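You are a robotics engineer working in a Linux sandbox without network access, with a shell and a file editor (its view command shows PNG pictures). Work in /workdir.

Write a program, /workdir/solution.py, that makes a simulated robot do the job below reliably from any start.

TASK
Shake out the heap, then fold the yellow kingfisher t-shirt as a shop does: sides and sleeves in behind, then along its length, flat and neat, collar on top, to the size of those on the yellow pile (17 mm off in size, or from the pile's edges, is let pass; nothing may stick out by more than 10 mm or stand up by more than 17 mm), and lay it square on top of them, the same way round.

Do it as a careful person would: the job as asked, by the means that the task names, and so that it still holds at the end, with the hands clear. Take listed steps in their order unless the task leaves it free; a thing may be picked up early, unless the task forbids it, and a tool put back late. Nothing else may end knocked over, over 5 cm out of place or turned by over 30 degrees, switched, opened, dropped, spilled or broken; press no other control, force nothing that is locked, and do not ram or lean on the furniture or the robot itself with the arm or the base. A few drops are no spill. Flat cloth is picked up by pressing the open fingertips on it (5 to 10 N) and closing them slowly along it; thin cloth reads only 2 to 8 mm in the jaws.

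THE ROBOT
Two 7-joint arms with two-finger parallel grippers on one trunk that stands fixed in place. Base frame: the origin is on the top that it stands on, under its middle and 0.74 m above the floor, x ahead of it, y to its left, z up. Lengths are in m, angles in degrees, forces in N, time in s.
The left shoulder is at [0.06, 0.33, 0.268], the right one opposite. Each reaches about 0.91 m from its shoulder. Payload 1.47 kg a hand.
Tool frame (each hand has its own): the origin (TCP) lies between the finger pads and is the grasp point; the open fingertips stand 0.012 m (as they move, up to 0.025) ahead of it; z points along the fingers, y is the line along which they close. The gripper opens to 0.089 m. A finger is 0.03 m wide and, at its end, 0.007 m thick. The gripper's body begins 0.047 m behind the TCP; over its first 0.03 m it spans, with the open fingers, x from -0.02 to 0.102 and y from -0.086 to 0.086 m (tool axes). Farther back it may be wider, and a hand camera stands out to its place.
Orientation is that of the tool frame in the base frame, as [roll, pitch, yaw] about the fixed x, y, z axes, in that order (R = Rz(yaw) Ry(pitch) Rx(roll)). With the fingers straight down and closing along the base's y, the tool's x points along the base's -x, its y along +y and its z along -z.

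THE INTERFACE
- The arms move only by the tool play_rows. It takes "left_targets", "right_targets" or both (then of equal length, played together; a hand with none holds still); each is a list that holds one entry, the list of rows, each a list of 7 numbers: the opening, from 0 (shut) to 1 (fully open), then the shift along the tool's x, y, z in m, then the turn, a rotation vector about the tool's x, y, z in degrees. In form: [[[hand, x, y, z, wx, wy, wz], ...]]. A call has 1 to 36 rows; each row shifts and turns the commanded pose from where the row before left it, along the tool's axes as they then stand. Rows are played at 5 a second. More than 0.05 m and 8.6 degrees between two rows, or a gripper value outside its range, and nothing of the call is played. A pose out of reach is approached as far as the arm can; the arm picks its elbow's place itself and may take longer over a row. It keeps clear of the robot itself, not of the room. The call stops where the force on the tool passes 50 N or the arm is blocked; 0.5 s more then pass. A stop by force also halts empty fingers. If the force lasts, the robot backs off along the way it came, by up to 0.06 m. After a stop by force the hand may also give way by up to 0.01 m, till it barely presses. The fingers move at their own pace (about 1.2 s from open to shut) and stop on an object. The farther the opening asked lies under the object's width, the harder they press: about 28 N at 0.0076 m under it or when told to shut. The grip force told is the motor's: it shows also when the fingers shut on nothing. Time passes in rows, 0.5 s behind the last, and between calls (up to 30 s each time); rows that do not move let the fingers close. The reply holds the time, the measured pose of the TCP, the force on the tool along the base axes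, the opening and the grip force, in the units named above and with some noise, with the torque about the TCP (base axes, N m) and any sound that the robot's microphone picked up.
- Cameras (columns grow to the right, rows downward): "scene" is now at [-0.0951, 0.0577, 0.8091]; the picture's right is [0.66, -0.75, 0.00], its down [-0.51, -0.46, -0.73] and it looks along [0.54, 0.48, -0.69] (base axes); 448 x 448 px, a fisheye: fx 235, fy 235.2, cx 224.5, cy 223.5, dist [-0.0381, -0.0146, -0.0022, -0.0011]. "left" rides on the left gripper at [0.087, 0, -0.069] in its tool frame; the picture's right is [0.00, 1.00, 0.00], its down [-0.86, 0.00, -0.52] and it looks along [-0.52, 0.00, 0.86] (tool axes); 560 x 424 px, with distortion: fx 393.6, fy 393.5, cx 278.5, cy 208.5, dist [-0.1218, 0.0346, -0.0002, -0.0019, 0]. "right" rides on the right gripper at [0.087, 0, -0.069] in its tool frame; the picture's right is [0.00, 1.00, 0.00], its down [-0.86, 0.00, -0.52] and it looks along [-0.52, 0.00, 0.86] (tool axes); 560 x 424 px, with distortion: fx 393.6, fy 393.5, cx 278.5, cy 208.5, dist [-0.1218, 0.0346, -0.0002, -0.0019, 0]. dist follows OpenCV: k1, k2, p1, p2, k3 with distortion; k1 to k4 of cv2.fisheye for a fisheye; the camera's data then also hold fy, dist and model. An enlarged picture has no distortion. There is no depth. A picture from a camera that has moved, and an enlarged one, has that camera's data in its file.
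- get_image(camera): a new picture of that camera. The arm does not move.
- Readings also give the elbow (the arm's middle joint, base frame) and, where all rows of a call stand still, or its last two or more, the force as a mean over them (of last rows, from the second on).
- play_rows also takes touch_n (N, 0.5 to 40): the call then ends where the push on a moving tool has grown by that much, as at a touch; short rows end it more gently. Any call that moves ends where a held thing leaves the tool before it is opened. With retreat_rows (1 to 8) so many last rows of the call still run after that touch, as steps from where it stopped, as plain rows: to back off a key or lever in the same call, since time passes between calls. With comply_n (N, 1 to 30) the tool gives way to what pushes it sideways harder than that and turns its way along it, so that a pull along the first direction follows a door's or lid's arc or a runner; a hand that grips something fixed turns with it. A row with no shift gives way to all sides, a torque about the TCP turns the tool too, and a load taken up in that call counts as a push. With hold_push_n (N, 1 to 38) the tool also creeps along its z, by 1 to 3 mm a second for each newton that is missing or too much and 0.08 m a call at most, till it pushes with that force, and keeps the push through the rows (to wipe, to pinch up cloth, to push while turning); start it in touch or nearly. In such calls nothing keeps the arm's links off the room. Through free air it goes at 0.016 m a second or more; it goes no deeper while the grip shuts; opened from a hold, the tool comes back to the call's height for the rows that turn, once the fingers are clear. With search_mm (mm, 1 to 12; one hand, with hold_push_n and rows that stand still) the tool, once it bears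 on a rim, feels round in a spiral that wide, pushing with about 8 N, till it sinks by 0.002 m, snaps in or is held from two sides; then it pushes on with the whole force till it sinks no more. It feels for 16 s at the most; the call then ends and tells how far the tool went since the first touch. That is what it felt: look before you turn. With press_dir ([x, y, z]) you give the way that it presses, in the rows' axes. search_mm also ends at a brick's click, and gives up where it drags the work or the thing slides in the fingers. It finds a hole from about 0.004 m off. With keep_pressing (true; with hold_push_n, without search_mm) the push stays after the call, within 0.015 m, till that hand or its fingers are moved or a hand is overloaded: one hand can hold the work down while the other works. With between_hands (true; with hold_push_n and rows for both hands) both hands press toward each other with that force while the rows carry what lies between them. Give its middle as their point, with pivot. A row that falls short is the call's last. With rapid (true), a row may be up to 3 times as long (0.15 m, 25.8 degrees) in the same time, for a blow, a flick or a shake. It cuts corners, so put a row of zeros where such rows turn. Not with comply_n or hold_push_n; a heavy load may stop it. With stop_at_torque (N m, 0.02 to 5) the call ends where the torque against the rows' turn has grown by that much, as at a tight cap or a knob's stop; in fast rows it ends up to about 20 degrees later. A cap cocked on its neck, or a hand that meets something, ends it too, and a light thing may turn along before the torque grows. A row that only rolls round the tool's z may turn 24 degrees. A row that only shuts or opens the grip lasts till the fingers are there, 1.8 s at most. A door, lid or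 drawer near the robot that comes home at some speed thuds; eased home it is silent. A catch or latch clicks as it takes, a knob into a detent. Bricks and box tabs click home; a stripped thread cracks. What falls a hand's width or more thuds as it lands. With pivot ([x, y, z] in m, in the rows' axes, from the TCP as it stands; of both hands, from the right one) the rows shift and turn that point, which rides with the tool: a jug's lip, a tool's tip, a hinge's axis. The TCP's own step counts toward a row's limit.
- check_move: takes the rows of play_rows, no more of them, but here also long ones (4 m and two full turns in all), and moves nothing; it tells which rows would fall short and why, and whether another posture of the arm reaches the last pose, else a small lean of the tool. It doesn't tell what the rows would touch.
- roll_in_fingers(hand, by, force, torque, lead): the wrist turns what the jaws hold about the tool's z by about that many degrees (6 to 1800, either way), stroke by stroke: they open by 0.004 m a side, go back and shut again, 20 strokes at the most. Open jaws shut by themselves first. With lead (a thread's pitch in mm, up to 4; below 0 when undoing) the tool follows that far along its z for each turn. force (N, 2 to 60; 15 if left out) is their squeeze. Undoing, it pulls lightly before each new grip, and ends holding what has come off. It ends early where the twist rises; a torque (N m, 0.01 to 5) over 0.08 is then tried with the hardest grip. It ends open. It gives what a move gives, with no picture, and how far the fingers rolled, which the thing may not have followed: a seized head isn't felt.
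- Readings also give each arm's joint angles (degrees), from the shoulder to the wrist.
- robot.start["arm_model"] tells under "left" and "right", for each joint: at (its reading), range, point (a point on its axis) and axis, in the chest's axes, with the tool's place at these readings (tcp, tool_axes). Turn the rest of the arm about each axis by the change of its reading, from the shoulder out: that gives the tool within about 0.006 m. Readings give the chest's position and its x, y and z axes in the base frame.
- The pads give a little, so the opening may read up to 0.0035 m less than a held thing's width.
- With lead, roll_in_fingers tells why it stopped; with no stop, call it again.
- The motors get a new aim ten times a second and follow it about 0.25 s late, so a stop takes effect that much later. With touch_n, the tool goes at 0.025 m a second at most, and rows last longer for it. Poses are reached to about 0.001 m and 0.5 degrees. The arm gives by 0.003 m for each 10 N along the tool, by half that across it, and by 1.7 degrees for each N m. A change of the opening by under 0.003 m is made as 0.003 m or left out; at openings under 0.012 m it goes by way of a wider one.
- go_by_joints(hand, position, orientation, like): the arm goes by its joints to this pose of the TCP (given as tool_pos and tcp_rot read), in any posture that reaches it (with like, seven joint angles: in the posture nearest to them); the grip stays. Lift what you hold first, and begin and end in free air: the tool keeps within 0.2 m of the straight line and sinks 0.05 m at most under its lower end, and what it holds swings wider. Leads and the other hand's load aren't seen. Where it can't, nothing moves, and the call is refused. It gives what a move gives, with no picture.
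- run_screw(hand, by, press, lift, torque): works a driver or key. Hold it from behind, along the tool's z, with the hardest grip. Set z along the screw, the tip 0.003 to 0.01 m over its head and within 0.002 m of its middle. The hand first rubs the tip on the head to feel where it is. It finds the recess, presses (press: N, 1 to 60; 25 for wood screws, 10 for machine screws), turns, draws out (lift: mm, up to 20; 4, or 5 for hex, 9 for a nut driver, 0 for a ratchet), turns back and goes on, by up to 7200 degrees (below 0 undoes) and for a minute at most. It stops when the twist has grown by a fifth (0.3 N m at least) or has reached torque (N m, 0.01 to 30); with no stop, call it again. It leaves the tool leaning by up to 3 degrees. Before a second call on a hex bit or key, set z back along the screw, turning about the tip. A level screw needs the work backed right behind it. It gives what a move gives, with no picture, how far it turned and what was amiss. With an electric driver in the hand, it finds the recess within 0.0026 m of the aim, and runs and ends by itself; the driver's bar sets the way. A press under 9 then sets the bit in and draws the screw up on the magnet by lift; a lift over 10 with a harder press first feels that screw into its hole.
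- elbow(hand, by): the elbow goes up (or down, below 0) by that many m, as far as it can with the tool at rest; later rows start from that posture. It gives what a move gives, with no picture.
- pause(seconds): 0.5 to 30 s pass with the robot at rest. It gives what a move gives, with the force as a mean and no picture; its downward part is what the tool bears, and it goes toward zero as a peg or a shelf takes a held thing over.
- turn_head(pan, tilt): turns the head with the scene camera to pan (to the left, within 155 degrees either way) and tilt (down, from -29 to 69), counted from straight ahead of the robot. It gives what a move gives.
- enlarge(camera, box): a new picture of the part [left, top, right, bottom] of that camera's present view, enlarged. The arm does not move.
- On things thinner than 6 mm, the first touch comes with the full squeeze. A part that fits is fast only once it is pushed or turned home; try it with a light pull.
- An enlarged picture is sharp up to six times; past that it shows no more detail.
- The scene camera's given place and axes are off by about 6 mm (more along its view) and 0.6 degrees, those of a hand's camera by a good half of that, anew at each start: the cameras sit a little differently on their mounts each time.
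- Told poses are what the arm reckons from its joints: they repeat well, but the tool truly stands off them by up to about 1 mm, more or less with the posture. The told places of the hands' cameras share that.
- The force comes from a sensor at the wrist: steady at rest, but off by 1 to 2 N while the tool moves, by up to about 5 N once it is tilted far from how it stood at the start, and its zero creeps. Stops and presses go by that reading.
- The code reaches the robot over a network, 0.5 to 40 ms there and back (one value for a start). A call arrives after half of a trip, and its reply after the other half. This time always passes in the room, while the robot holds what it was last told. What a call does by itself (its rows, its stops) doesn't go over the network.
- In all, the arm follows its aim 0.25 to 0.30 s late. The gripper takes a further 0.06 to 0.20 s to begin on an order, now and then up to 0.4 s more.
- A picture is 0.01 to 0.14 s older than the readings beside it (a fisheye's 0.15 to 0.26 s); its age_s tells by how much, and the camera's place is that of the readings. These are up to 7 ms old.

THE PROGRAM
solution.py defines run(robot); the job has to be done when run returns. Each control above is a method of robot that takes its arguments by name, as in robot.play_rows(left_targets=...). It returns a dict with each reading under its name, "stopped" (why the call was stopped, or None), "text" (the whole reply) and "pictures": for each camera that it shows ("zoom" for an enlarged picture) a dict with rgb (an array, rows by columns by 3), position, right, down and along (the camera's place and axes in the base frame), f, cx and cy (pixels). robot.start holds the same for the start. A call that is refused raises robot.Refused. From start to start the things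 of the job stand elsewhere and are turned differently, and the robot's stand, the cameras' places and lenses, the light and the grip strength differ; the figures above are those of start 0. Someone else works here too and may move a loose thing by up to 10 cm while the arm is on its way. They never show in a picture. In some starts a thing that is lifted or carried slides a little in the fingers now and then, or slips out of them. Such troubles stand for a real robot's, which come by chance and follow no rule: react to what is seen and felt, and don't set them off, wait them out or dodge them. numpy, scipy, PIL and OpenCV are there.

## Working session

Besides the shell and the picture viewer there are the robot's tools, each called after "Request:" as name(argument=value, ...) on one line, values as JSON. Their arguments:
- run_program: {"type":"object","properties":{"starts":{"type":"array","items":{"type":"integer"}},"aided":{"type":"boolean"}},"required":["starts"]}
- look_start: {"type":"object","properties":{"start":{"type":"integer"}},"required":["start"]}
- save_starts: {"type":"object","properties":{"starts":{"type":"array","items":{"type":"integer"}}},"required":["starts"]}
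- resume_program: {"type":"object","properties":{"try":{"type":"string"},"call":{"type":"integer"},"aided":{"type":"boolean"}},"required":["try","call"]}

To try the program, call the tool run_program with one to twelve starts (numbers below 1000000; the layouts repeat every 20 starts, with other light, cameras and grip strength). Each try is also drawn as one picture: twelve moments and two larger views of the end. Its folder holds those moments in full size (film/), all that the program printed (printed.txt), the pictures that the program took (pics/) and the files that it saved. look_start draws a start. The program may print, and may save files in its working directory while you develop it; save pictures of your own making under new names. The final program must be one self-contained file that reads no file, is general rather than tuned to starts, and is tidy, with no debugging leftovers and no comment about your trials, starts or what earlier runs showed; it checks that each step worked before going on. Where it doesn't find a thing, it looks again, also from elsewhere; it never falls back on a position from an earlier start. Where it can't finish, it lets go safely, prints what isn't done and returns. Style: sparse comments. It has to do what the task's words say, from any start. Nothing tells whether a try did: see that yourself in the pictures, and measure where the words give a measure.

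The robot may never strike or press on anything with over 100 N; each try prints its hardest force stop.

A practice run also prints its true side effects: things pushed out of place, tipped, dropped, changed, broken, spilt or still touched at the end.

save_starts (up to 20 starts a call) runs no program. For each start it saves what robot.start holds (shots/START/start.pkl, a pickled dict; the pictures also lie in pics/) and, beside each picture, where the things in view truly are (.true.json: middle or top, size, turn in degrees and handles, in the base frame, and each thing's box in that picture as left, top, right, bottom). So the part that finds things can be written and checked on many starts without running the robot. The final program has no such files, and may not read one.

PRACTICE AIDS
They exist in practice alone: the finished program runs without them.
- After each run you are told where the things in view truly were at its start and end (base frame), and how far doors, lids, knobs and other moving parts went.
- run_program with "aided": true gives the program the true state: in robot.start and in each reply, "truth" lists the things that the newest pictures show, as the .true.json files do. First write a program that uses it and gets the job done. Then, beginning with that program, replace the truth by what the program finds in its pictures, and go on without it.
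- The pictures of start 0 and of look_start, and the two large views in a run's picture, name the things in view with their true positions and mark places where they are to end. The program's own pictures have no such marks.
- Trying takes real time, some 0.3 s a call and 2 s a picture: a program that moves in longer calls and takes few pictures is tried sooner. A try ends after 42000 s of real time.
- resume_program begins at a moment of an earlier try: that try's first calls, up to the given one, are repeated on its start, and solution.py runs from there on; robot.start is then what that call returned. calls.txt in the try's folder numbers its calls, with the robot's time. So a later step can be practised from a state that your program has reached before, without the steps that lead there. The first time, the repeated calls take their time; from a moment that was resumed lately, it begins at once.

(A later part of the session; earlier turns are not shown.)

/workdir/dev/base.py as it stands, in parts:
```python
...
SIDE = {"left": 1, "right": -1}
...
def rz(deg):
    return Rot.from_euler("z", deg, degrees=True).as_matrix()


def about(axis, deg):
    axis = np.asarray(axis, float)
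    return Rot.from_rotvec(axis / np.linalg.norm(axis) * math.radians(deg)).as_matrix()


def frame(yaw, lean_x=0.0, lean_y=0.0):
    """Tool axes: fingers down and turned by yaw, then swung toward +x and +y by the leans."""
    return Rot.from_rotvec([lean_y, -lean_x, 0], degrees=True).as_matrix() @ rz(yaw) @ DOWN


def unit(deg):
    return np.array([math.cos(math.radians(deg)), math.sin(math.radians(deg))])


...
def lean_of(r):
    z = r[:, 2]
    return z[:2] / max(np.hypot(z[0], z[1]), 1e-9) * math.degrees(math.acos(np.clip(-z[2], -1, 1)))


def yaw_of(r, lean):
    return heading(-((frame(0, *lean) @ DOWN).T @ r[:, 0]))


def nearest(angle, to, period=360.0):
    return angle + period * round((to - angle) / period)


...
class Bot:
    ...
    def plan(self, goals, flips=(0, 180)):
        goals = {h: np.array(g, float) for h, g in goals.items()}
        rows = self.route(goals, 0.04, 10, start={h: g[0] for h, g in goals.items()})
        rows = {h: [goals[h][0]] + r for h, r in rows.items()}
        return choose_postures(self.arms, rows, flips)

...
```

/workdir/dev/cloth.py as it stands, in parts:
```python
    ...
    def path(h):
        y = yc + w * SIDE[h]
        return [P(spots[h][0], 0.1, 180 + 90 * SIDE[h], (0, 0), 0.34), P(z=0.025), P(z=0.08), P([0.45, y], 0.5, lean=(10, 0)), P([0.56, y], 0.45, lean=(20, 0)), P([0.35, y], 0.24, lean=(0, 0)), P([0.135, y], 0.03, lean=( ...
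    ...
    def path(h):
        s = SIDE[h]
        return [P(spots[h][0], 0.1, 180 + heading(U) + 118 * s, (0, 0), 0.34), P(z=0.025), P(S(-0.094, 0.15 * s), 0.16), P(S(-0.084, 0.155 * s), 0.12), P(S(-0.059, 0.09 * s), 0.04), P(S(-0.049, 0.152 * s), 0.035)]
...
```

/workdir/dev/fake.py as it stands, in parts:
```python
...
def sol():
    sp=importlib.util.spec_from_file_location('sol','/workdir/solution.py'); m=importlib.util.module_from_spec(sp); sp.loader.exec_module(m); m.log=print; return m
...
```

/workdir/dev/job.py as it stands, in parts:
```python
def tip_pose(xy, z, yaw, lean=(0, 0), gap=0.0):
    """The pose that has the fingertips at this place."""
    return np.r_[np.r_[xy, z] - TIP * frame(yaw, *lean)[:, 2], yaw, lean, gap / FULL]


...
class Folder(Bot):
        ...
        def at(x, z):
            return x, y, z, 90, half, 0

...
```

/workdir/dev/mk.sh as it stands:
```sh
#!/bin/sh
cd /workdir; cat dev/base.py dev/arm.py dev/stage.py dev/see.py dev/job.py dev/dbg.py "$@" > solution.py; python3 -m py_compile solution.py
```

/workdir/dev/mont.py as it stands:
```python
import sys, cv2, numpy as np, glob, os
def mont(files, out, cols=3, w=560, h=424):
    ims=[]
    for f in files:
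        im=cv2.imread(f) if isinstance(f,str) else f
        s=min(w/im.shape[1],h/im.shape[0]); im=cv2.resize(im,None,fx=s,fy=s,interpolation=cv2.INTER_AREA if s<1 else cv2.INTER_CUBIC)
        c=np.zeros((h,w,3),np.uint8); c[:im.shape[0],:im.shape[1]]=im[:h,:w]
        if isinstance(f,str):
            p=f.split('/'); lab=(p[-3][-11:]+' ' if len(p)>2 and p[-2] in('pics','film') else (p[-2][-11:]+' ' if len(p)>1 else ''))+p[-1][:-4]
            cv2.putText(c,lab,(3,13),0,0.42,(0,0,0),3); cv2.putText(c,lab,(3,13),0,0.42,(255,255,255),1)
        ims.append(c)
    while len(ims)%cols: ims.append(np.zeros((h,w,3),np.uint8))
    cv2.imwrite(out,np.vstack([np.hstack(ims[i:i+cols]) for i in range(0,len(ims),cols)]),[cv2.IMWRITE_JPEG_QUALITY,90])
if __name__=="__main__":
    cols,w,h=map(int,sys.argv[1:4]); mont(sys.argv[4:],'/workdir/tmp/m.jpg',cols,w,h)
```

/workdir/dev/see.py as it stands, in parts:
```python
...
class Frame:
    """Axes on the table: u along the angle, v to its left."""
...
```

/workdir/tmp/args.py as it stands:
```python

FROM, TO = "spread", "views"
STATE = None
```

```bash
cd /workdir; grep -v "^STATE\|^    [lr] \|stage room 0.0[3-9]\|stage room 0.1\|## pressed\|## shut\|## survey" runs/024_start3/log.txt | cut -c1-260 | grep -v "^    T" ; tail -3 runs/024_start3/log.txt | head -2 | cut -c1-1200; P=runs/024_start3/pics; ls $P/*.png | tr '\n' ' ' | sed 's,runs/024_start3/pics/,,g'
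```

```text
calibration 1220 median mm 0.15 [ 0.7 -0.1 -2.2 -0.2  0.7 -0.3  0.5  1.  -0.   0.2  0.2  0.2  0.6  0.1
  0.2  0.2 -0.5  0.3]
height 0.047 0.989180317362382
pile [0.3396 0.4167] 14.1 [0.2209 0.1806 0.047 ]
[{'name': 'folded yellow t-shirt', 'centre': [0.33, 0.405, 0.022], 'size': [0.189, 0.229, 0.021], 'yaw': 102.0, 'tilt': 0, 'foot_top_z': [0.01, 0.034]}]
hem misfit 0.3
hem misfit 0.3
## stretched t=61.3 real=136 
hem misfit 0.22
flat? [ 0.3268 -0.0436] 0.8 0.324 [0.2473 0.2382]
hem misfit 0.22
stage room 0.025 {'left': ([15.0, -16.0, 25.0, 145.0, 9.0, 49.0, -55.0], (-180.0)), 'right': ([28.0, -24.0, 0.0, 154.0, 0.0, 50.0, -63.0], (180.0))}
print share 0.011702127659574468
## hem laid t=91.0 real=277 
hem misfit 0.13
flat? [ 0.1051 -0.0059] -2.1 0.3225 [0.4453 0.442 ]
sleeves {'left': (0.206286816773363), 'right': (0.2065602301189746)}
sleeves {'left': (0.2449636345424097), 'right': (0.225517255033462)}
## patted t=135.2 real=404 
side -1 [ 0.106  -0.0053] -2.0 0.3215 0.4454 line [ 0.1327 -0.0976] [ 0.4723 -0.1137]
   cuff [ 0.3264 -0.2282] hem [ 0.0258 -0.1444]
stage room 0.018 {'left': ([0.0, 23.0, 75.0, 121.0, -27.0, 56.0, 88.0], (0.0)), 'right': ([15.0, -14.0, 0.0, 145.0, 0.0, 49.0, 47.0], (0.0))}
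## folded t=154.2 real=492 
## patted t=170.0 real=563 
side 1 [0.1084 0.0293] -3.4 0.2558 0.4455 line [0.1417 0.0829] [0.4815 0.0719]
   cuff [0.321 0.223] hem [0.0194 0.1095]
stage room 0.014 {'left': ([16.0, -10.0, 0.0, 142.0, -0.0, 48.0, 42.0], (0.0)), 'right': ([0.0, 23.0, 75.0, 121.0, -27.0, 56.0, 94.0], (0.0))}
## folded t=191.7 real=627 
## patted t=207.4 real=688 
strip [ 0.106  -0.0039] -2.6 0.1918 0.4416 [(0.02, (0.0916), (-0.0922)), (0.1, (0.0946), (-0.0934)), (0.2, (0.0948), (-0.0987)), (0.3, (0.0986), (-0.0977)), (0.35, (0.0994), (-0.0986)), (0.4, (0.098), (-0.0987))]
stage room 0.013 {'left': ([34.0, -28.0, 25.0, 155.0, 15.0, 52.0, 135.0], (0.0)), 'right': ([33.0, -30.0, 25.0, 156.0, 15.0, 52.0, 138.0], (0.0))}
## hem folded t=232.3 real=785 
height 0.046 0.8512901799974145
pile [0.3398 0.4163] 14.0 [0.2216 0.1809 0.046 ]
package [ 0.3212 -0.015 ] -1.8 0.1966 0.2225
corners {'left': array([0.20488933, 0.0945885 ]), 'right': array([ 0.19206707, -0.09792277])} 0.17206706843523298 {'left': (0.07558046574213634), 'right': (-0.0772684631705691)} {'left': (array([0.49558406, 0.05505618]), 223.15907584635795, (0.0425974727429266
stage room -0.016 {'left': ([30.0, 15.0, 0.0, 112.0, -0.0, 53.0, 163.0], (180.0)), 'right': ([26.0, 10.0, 0.0, 118.0, 0.0, 52.0, -18.0], (0.0))}
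## lifted t=264.8 real=904 
## laid t=272.4 real=999 
## released t=277.6 real=1019 
## end t=290.4 real=1028 
[{'name': 'yellow kingfisher t-shirt', 'centre': [0.359, 0.419, 0.068], 'corners': [[0.457, 0.342, 0.063], [0.418, 0.536, 0.066], [0.231, 0.471, 0.066], [0.282, 0.316, 0.069]], 'top_z': 0.099, 'own_corners': [[0.274, 0.379, 0.064], [0.245, 0.41, 0.071], [0.365
    T [[0.274, 0.379, 0.064], [0.245, 0.41, 0.071], [0.365, 0.385, 0.062], [0.38, 0.434, 0.08]] neck [0.278, 0.409, 0.064] open 0.27 top 0.099
[{'name': 'yellow kingfisher t-shirt', 'centre': [0.359, 0.419, 0.068], 'corners': [[0.457, 0.342, 0.063], [0.418, 0.536, 0.066], [0.231, 0.471, 0.066], [0.282, 0.316, 0.069]], 'top_z': 0.099, 'own_corners': [[0.274, 0.379, 0.064], [0.245, 0.41, 0.071], [0.365, 0.385, 0.062], [0.38, 0.434, 0.08]], 'lies_open': 0.27, 'neck': [0.278, 0.409, 0.064]}, {'name': 'folded yellow t-shirt', 'centre': [0.33, 0.405, 0.022], 'size': [0.189, 0.229, 0.021], 'yaw': 102.0, 'tilt': 0, 'foot_top_z': [0.01, 0.034]}, {'name': 'folded yellow t-shirt', 'centre': [0.34, 0.417, 0.043], 'size': [0.189, 0.229, 0.021], 'yaw': 104.0, 'tilt': 0, 'foot_top_z': [0.033, 0.054]}, {'name': 'shirt ware board', 'centre': [0.336, 0.411, 0.006], 'size': [0.27, 0.32, 0.012], 'yaw': 103.0, 'tilt': 0, 'foot_top_z': [0.0, 0.012]}]
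000_left.png 000_right.png 000_scene.png 005_scene.png 006_zoom.png 007_zoom.png 009_right.png 012_right.png 016_left.png 018_left.png 021_left.png 023_left.png 025_scene.png 026_zoom.png 028_left.png 035_zoom.png 037_left.png 038_right.png 059_scene.png 060_zoom.png 065_zoom.png 067_left.png 068_right.png 072_zoom.png 080_scene.png 081_zoom.png 086_zoom.png 088_left.png 089_right.png 098_scene.png 099_zoom.png 107_scene.png 108_zoom.png 113_zoom.png 115_right.png 116_left.png 129_scene.png 130_zoom.png 134_zoom.png 136_left.png 137_right.png 149_scene.png 150_zoom.png 154_zoom.png 156_left.png 157_right.png 166_left.png 168_left.png 170_scene.png 171_zoom.png 175_zoom.png 177_left.png 178_right.png 180_left.png 181_right.png 184_zoom.png 192_left.png 194_left.png 
```

```bash
cd /workdir; P=runs/024_start3/pics; Q=runs/024_start1/pics; python3 dev/mont.py 4 480 430 $P/060_zoom.png $P/081_zoom.png $P/099_zoom.png $P/108_zoom.png $P/130_zoom.png $P/150_zoom.png $P/171_zoom.png $P/184_zoom.png $P/192_left.png $P/194_left.png $Q/207_left.png $Q/209_left.png
```

```text
(no output)
```

View /workdir/tmp/m.jpg

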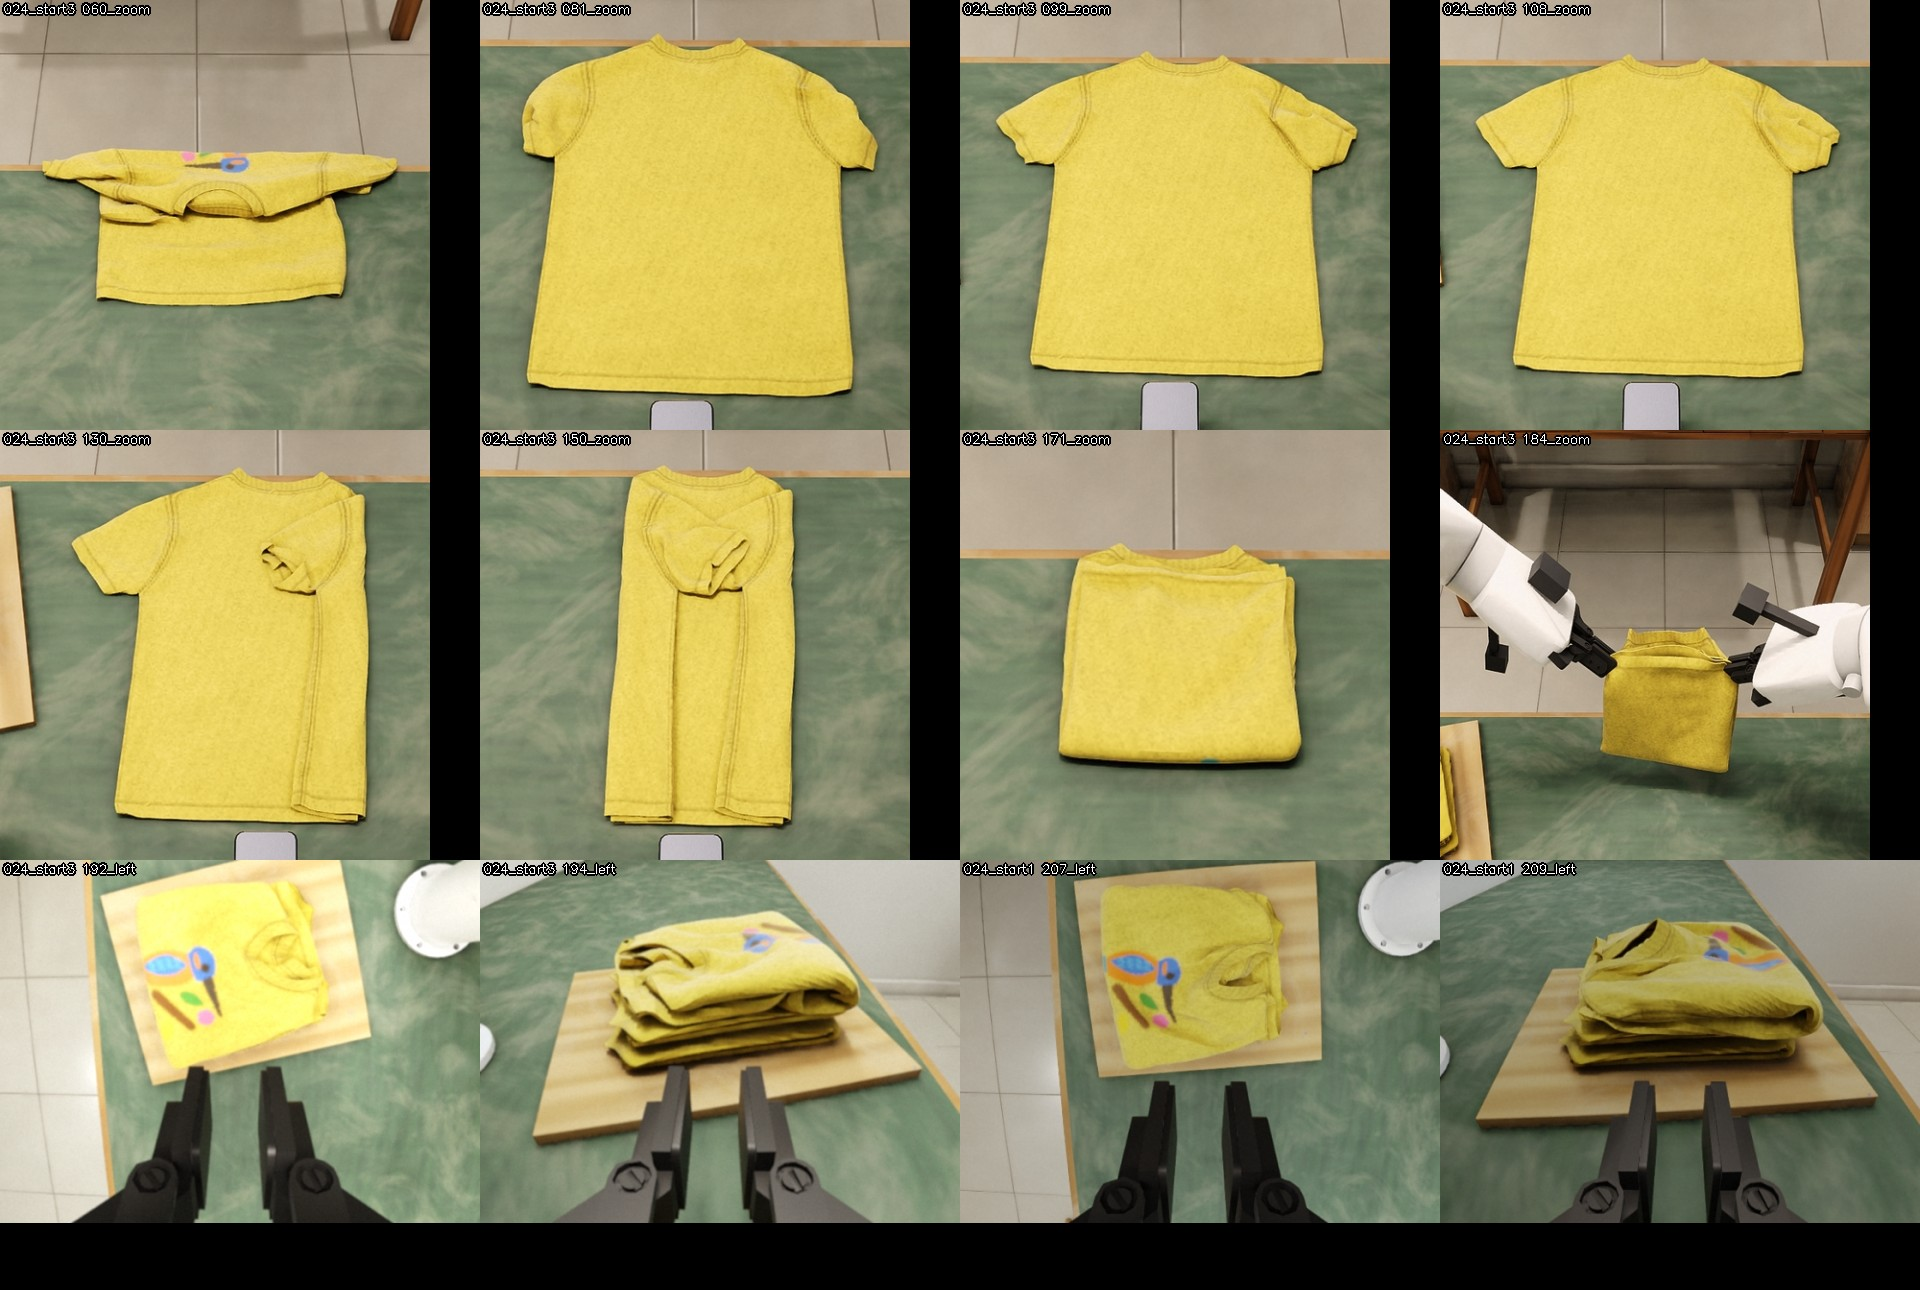

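```bash
cd /workdir; P=runs/024_start3/pics; grep -A4 "## pressed\|## shut\|## lifted\|## laid\|## released" runs/024_start3/log.txt | tail -26 | cut -c1-200; python3 - <<'E'
import sys; sys.path.insert(0,'dev')
import cv2; from mont import mont
P='runs/024_start3/pics/'
r=lambda n:cv2.imread(P+n+'.png')
mont([r('177_left'),r('180_left'),r('178_right'),r('181_right'),r('192_left')[10:270,130:400],r('194_left')[30:280,130:470]],'tmp/m.jpg',3,640,500)
E
cat runs/024_start3/calls.txt | tail -32
```

```text
    l [0.1241, 0.0609, 0.028] [267.0, 3.0, -0.0] F [-1.4, 0.0, 9.0] op 0.0031 25.6 elb 0.0078 
    r [0.1211, -0.0707, 0.0283] [87.0, 3.0, -0.0] F [-2.4, -0.3, 9.5] op 0.0037 16.4 elb -0.001 
    T [[0.125, -0.029, 0.009], [0.115, 0.021, 0.02], [0.443, -0.056, 0.018], [0.426, 0.0, 0.005]] neck [0.536, -0.016, 0.002] open 0.55 top 0.025
## hem folded t=232.3 real=785 
--
## pressed t=259.2 real=822 
    l [0.5135, 0.0722, 0.0279] [313.0, -7.0, -7.0] F [0.2, 0.6, 2.2] op 0.0432 0.8 elb 0.2311 
    r [0.5077, -0.1152, 0.0283] [223.0, -7.0, 7.0] F [-0.8, -0.5, 3.3] op 0.0405 0.7 elb 0.2211 
    T [[0.51, -0.05, 0.006], [0.522, 0.004, 0.003], [0.444, -0.056, 0.015], [0.427, 0.0, 0.005]] neck [0.536, -0.016, 0.002] open 0.29 top 0.036
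## shut t=261.8 real=864 
    l [0.5029, 0.0577, 0.0298] [313.0, -7.0, -7.0] F [1.5, 2.7, 12.7] op 0.0061 16.5 elb 0.2251 
    r [0.4988, -0.1017, 0.0298] [223.0, -7.0, 7.0] F [0.5, -3.3, 14.8] op 0.0051 5.5 elb 0.216 
    T [[0.511, -0.049, 0.007], [0.524, 0.004, 0.003], [0.447, -0.055, 0.014], [0.43, 0.0, 0.005]] neck [0.538, -0.016, 0.002] open 0.28 top 0.036
## lifted t=264.8 real=904 
    l [0.4076, 0.0768, 0.2804] [270.0, -5.0, -45.0] F [0.2, 0.0, -0.3] op 0.0048 26.0 elb 0.0239 
    r [0.3884, -0.1092, 0.2787] [254.0, 30.0, 39.0] F [0.5, 0.7, -1.7] op 0.0041 3.0 elb -0.1 
    T [[0.433, -0.047, 0.262], [0.435, 0.012, 0.269], [0.419, -0.056, 0.192], [0.427, -0.001, 0.165]] neck [0.46, -0.007, 0.269] open 0.1 top 0.292
## laid t=272.4 real=999 
    l [0.2435, 0.4849, 0.0799] [241.0, 43.0, -29.0] F [-0.5, -1.3, 2.1] op 0.0048 25.9 elb 0.0091 [-36.4, -14.4, -44.2, 166.3, 45.6, 56.8, -53.7]
    r [0.292, 0.3102, 0.0811] [327.0, 25.0, 46.0] F [0.7, 0.8, -1.3] op 0.0024 26.0 elb 0.1128 [76.8, 41.8, 0.3, 113.1, 26.6, -28.7, -99.6]
    T [[0.279, 0.381, 0.071], [0.253, 0.413, 0.077], [0.365, 0.385, 0.062], [0.38, 0.434, 0.08]] neck [0.277, 0.408, 0.067] open 0.25 top 0.1
## released t=277.6 real=1019 
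    l [0.2037, 0.5101, 0.2494] [241.0, 0.0, 0.0] F [0.1, 0.0, 0.2] op 0.018 0.0 elb -0.0481 
    r [0.4004, 0.0513, 0.251] [327.0, 0.0, -0.0] F [0.0, 0.1, 0.1] op 0.0173 0.1 elb 0.0902 
    T [[0.274, 0.379, 0.064], [0.245, 0.41, 0.071], [0.365, 0.385, 0.062], [0.38, 0.434, 0.08]] neck [0.278, 0.409, 0.064] open 0.27 top 0.099
STATE before views clock 277.6 {'fix': {'scene': [0.004008, -0.000345, -0.013114, -0.001511, 0.006847, -0.002906], 'left': [0.001653, 0.003663, -0.000131, 0.001092, 0.001222, 0.001287], 'right': [0.00
135 234.3 s play_rows
136 235.8 s play_rows
137 239.3 s go_by_joints
138 244.9 s go_by_joints
139 244.9 s get_image
140 246.9 s go_by_joints
141 246.9 s get_image
142 250.4 s go_by_joints
143 250.4 s get_image
144 250.5 s enlarge
145 255.0 s go_by_joints
146 256.7 s go_by_joints
147 257.8 s play_rows
148 257.8 s enlarge
149 259.2 s play_rows
150 259.2 s get_image
151 259.2 s get_image
152 261.8 s play_rows
153 261.8 s get_image
154 261.8 s get_image
155 264.8 s play_rows
156 264.8 s enlarge
157 269.1 s play_rows
158 272.4 s play_rows
159 274.9 s play_rows
160 277.6 s play_rows
161 280.7 s go_by_joints
162 284.1 s go_by_joints
163 284.1 s get_image
164 290.4 s go_by_joints
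165 290.4 s get_image
166 295.3 s go_by_joints
```

View /workdir/tmp/m.jpg

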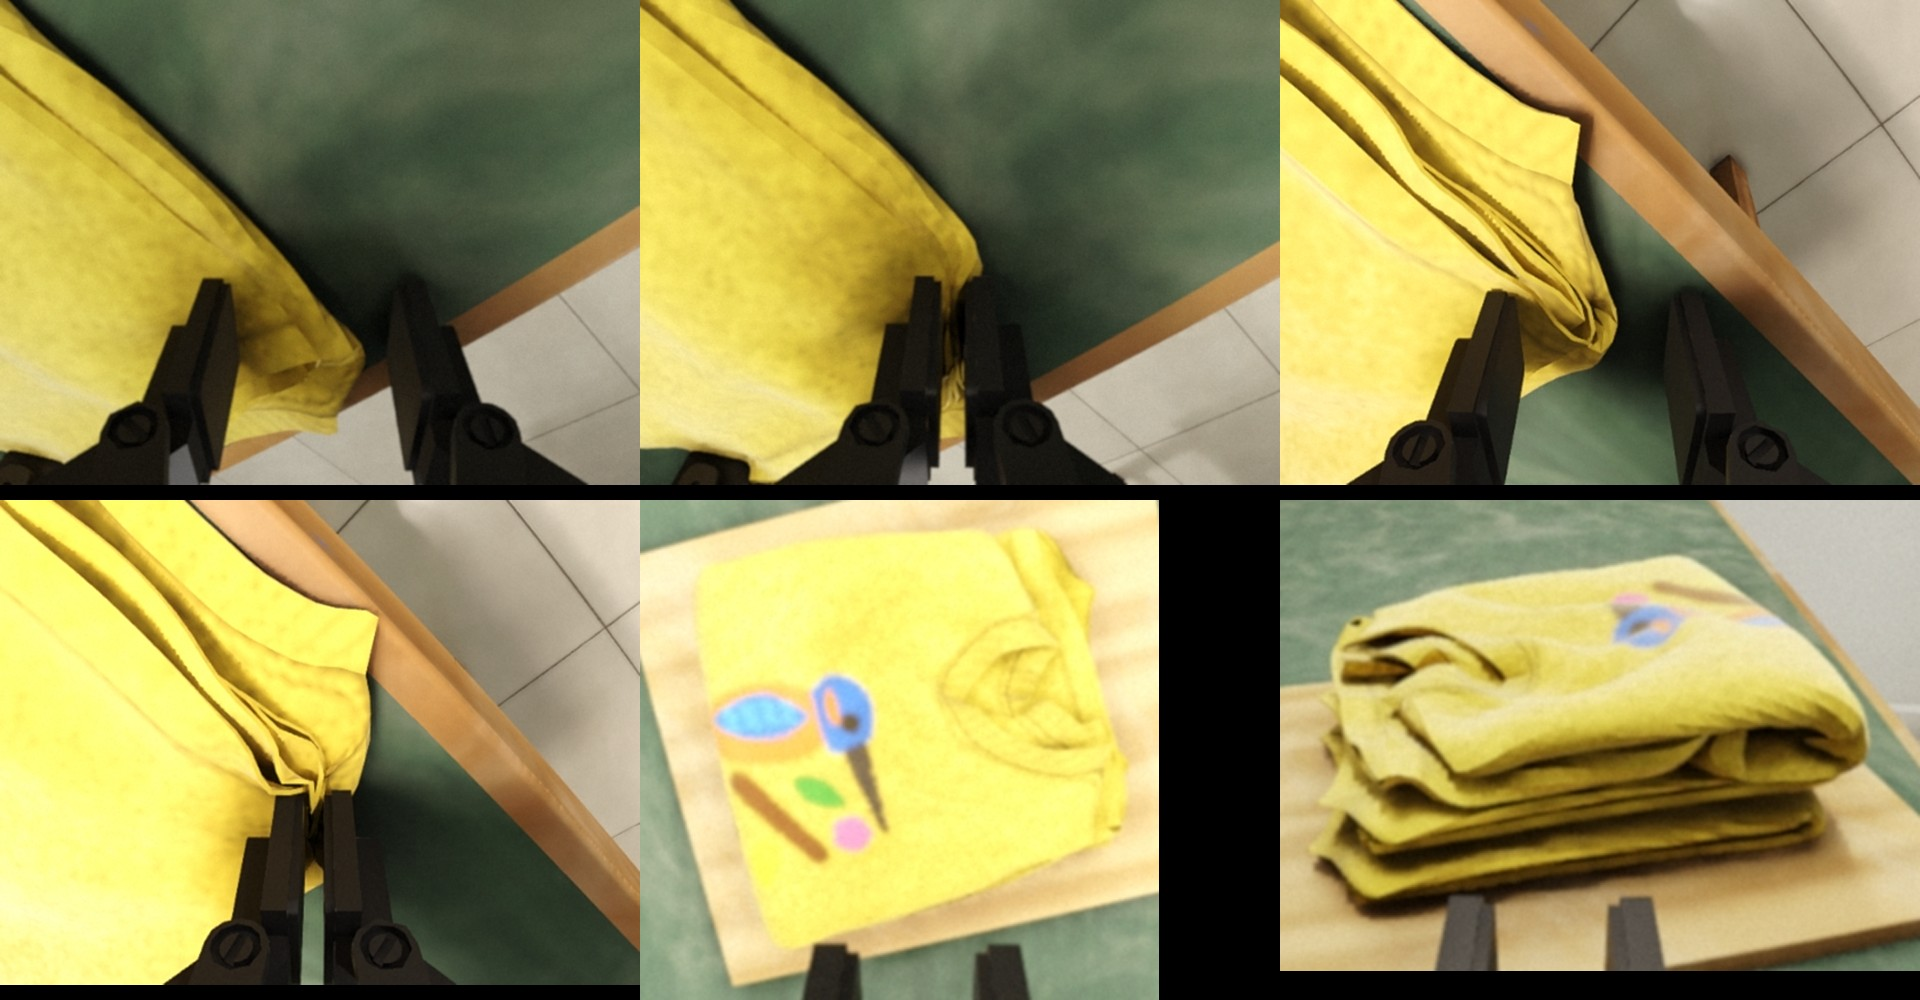

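```bash
cd /workdir
cat > tmp/t12.py <<'E'
import sys,time,itertools,math; sys.path.insert(0,'/workdir/dev')
import fake, numpy as np
m=fake.sol(); b=m.Folder(fake.R); from_=m
def cp(h,tip,axis,gamma,roll,slope):
    s=m.SIDE[h]
    r=m.rz(axis)@m.about([0,1,0],-roll)@m.frame(180+s*(gamma-90),*-m.unit(s*gamma)*(90-slope))
    lean=m.lean_of(r)
    return m.tip_pose(tip[:2],tip[2],m.nearest(m.yaw_of(r,lean),180+axis+s*(gamma-90-roll*gamma/90)),lean)
def path(h,pile,g,sl,en,v=0.064,hang=0.19,top=0.054,L=0.226):
    f=m.Frame((0.325,-0.012),-1); s=m.SIDE[h]; high=top+hang+0.035
    out=[cp(h,(*f.at(hang,s*v),z),f.angle,g,0,80) for z in (0.12,0)]
    out+=[cp(h,(*f.at(hang-back,s*v),z),f.angle,g,roll,80+t*(sl-80)) for back,z,roll,t in ((0,0.03,10,0.25),(0.02,0.09,30,0.55),(0.06,0.16,60,0.85),(0.09,high,85,1))]
    out.append(cp(h,(*pile.at(L/2,s*v),high),pile.angle,g,95,sl))
    for t in np.arange(5)/4:
        back,up=np.abs(m.unit(90-90*t))**1.2
        out.append(cp(h,(*pile.at(L/2-hang*back,s*v),top+0.012+(hang-0.012)*up),pile.angle,g,100+78*t,sl+(en-sl)*t))
    return out
piles=[m.Frame((0.368,0.393),-4),m.Frame((0.341,0.427),6),m.Frame((0.34,0.417),14),m.Frame((0.334,0.39),-9),m.Frame((0.365,0.43),-9),m.Frame((0.365,0.43),12)]
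if __name__=='__main__':
  for h,sls in (('left',(0,20)),('right',(20,35,50))):
    for g,sl,en in itertools.product((10,20,30,40),sls,(-35,-50,-65,-80)):
        r=[b.plan({h:path(h,p,g,sl,en)})[1] for p in piles]
        if min(r)>-0.03: print(h,g,sl,en,np.round(r,3))
E
python3 tmp/t12.py
```

```text
left 10 0 -65 [-0.006 -0.011 -0.027 -0.008  0.016 -0.012]
left 10 0 -80 [ 0.011  0.002 -0.007  0.004  0.023  0.006]
left 10 20 -80 [ 0.01   0.003 -0.019  0.004  0.022  0.005]
left 20 0 -35 [ 0.008 -0.003 -0.027  0.012  0.033 -0.014]
left 20 0 -65 [ 0.001 -0.007 -0.022 -0.     0.021 -0.008]
left 20 0 -80 [ 0.013  0.005 -0.004  0.007  0.025  0.007]
left 20 20 -35 [ 0.004 -0.008 -0.028  0.009  0.032 -0.017]
left 20 20 -65 [ 0.001 -0.007 -0.022 -0.     0.02  -0.01 ]
left 20 20 -80 [ 0.013  0.005 -0.005  0.007  0.026  0.007]
left 30 0 -35 [ 0.024  0.016 -0.007  0.029  0.047  0.006]
left 30 0 -50 [ 0.015  0.006 -0.015  0.017  0.037 -0.001]
left 30 0 -65 [ 0.013  0.003 -0.014  0.011  0.03  -0.003]
left 30 0 -80 [ 0.015  0.008 -0.001  0.01   0.029  0.011]
left 30 20 -35 [ 0.023  0.013 -0.01   0.028  0.043  0.003]
left 30 20 -50 [ 0.013  0.003 -0.017  0.015  0.036 -0.004]
left 30 20 -65 [ 0.011  0.001 -0.014  0.009  0.029 -0.003]
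left 30 20 -80 [ 0.016  0.009 -0.002  0.011  0.032  0.01 ]
left 40 0 -35 [0.037 0.028 0.011 0.04  0.04  0.021]
left 40 0 -50 [0.025 0.019 0.    0.032 0.04  0.013]
left 40 0 -65 [ 0.022  0.013 -0.002  0.025  0.036  0.011]
left 40 0 -80 [0.021 0.012 0.001 0.022 0.032 0.012]
left 40 20 -35 [0.037 0.025 0.009 0.04  0.04  0.02 ]
left 40 20 -50 [ 0.023  0.017 -0.002  0.025  0.04   0.011]
left 40 20 -65 [ 0.02   0.011 -0.006  0.018  0.035  0.008]
left 40 20 -80 [0.02  0.011 0.001 0.013 0.032 0.012]
right 20 35 -35 [0.055 0.052 0.049 0.035 0.034 0.05 ]
right 20 35 -50 [0.055 0.052 0.049 0.055 0.055 0.05 ]
right 20 35 -65 [0.055 0.052 0.049 0.055 0.047 0.05 ]
right 20 35 -80 [0.055 0.052 0.049 0.055 0.005 0.05 ]
right 20 50 -35 [0.033 0.033 0.033 0.01  0.016 0.033]
right 20 50 -50 [0.033 0.033 0.033 0.033 0.033 0.033]
right 20 50 -65 [0.033 0.033 0.033 0.033 0.033 0.033]
right 20 50 -80 [0.033 0.033 0.033 0.033 0.004 0.033]
right 30 20 -35 [0.037 0.067 0.05  0.028 0.04  0.056]
right 30 20 -50 [0.054 0.051 0.062 0.056 0.055 0.066]
right 30 20 -65 [0.054 0.056 0.051 0.056 0.057 0.059]
right 30 20 -80 [0.054 0.056 0.059 0.056 0.038 0.059]
right 30 35 -35 [0.019 0.016 0.013 0.023 0.022 0.014]
right 30 35 -50 [0.026 0.022 0.013 0.031 0.03  0.014]
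right 30 35 -65 [0.026 0.022 0.013 0.031 0.03  0.018]
right 30 35 -80 [0.026 0.022 0.017 0.031 0.03  0.013]
right 30 50 -35 [0.012 0.012 0.012 0.012 0.012 0.012]
right 30 50 -50 [0.012 0.012 0.012 0.012 0.012 0.012]
right 30 50 -65 [0.012 0.012 0.012 0.012 0.012 0.012]
right 30 50 -80 [0.012 0.012 0.012 0.012 0.012 0.012]
right 40 20 -35 [0.028 0.026 0.001 0.007 0.027 0.007]
right 40 20 -50 [0.028 0.033 0.021 0.01  0.027 0.029]
right 40 20 -65 [0.028 0.034 0.042 0.01  0.027 0.043]
right 40 20 -80 [0.028 0.034 0.042 0.01  0.027 0.043]
right 40 35 -50 [-0.017 -0.017 -0.017 -0.008  0.003 -0.017]
right 40 35 -65 [-0.018 -0.016 -0.017 -0.018 -0.018 -0.02 ]
right 40 35 -80 [-0.018 -0.018 -0.014 -0.017 -0.018 -0.005]
```

```bash
cd /workdir && wc -l dev/*.py && cat dev/go.sh
```

```text
    68 dev/arm.py
   271 dev/base.py
   134 dev/cloth.py
    27 dev/dbg.py
    17 dev/e1.py
    10 dev/e10.py
    15 dev/e11.py
    11 dev/e12.py
    12 dev/e13.py
     7 dev/e14.py
    37 dev/e15.py
    27 dev/e16.py
    81 dev/e17.py
    90 dev/e18.py
    20 dev/e19.py
    47 dev/e2.py
    23 dev/e3.py
    14 dev/e4.py
    66 dev/e5.py
    38 dev/e6.py
    23 dev/e7.py
    27 dev/e8.py
    20 dev/e9.py
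    25 dev/fake.py
   375 dev/job.py
    22 dev/kin.py
    37 dev/main.py
    28 dev/mock.py
    15 dev/mont.py
   245 dev/see.py
    24 dev/stage.py
    22 dev/tools.py
  1878 total
#!/bin/sh
# usage: go.sh FROM TO [rundir]   (state taken from the rundir's log, line 'before FROM')
cd /workdir
st=None
[ -n "$3" ] && st=$(grep -E "^STATE (before $1|end)" $3/log.txt | head -1 | sed 's/^[^{]*//')
printf '\nFROM, TO = "%s", "%s"\nSTATE = %s\n' "$1" "$2" "$st" > tmp/args.py
dev/mk.sh dev/main.py tmp/args.py
```

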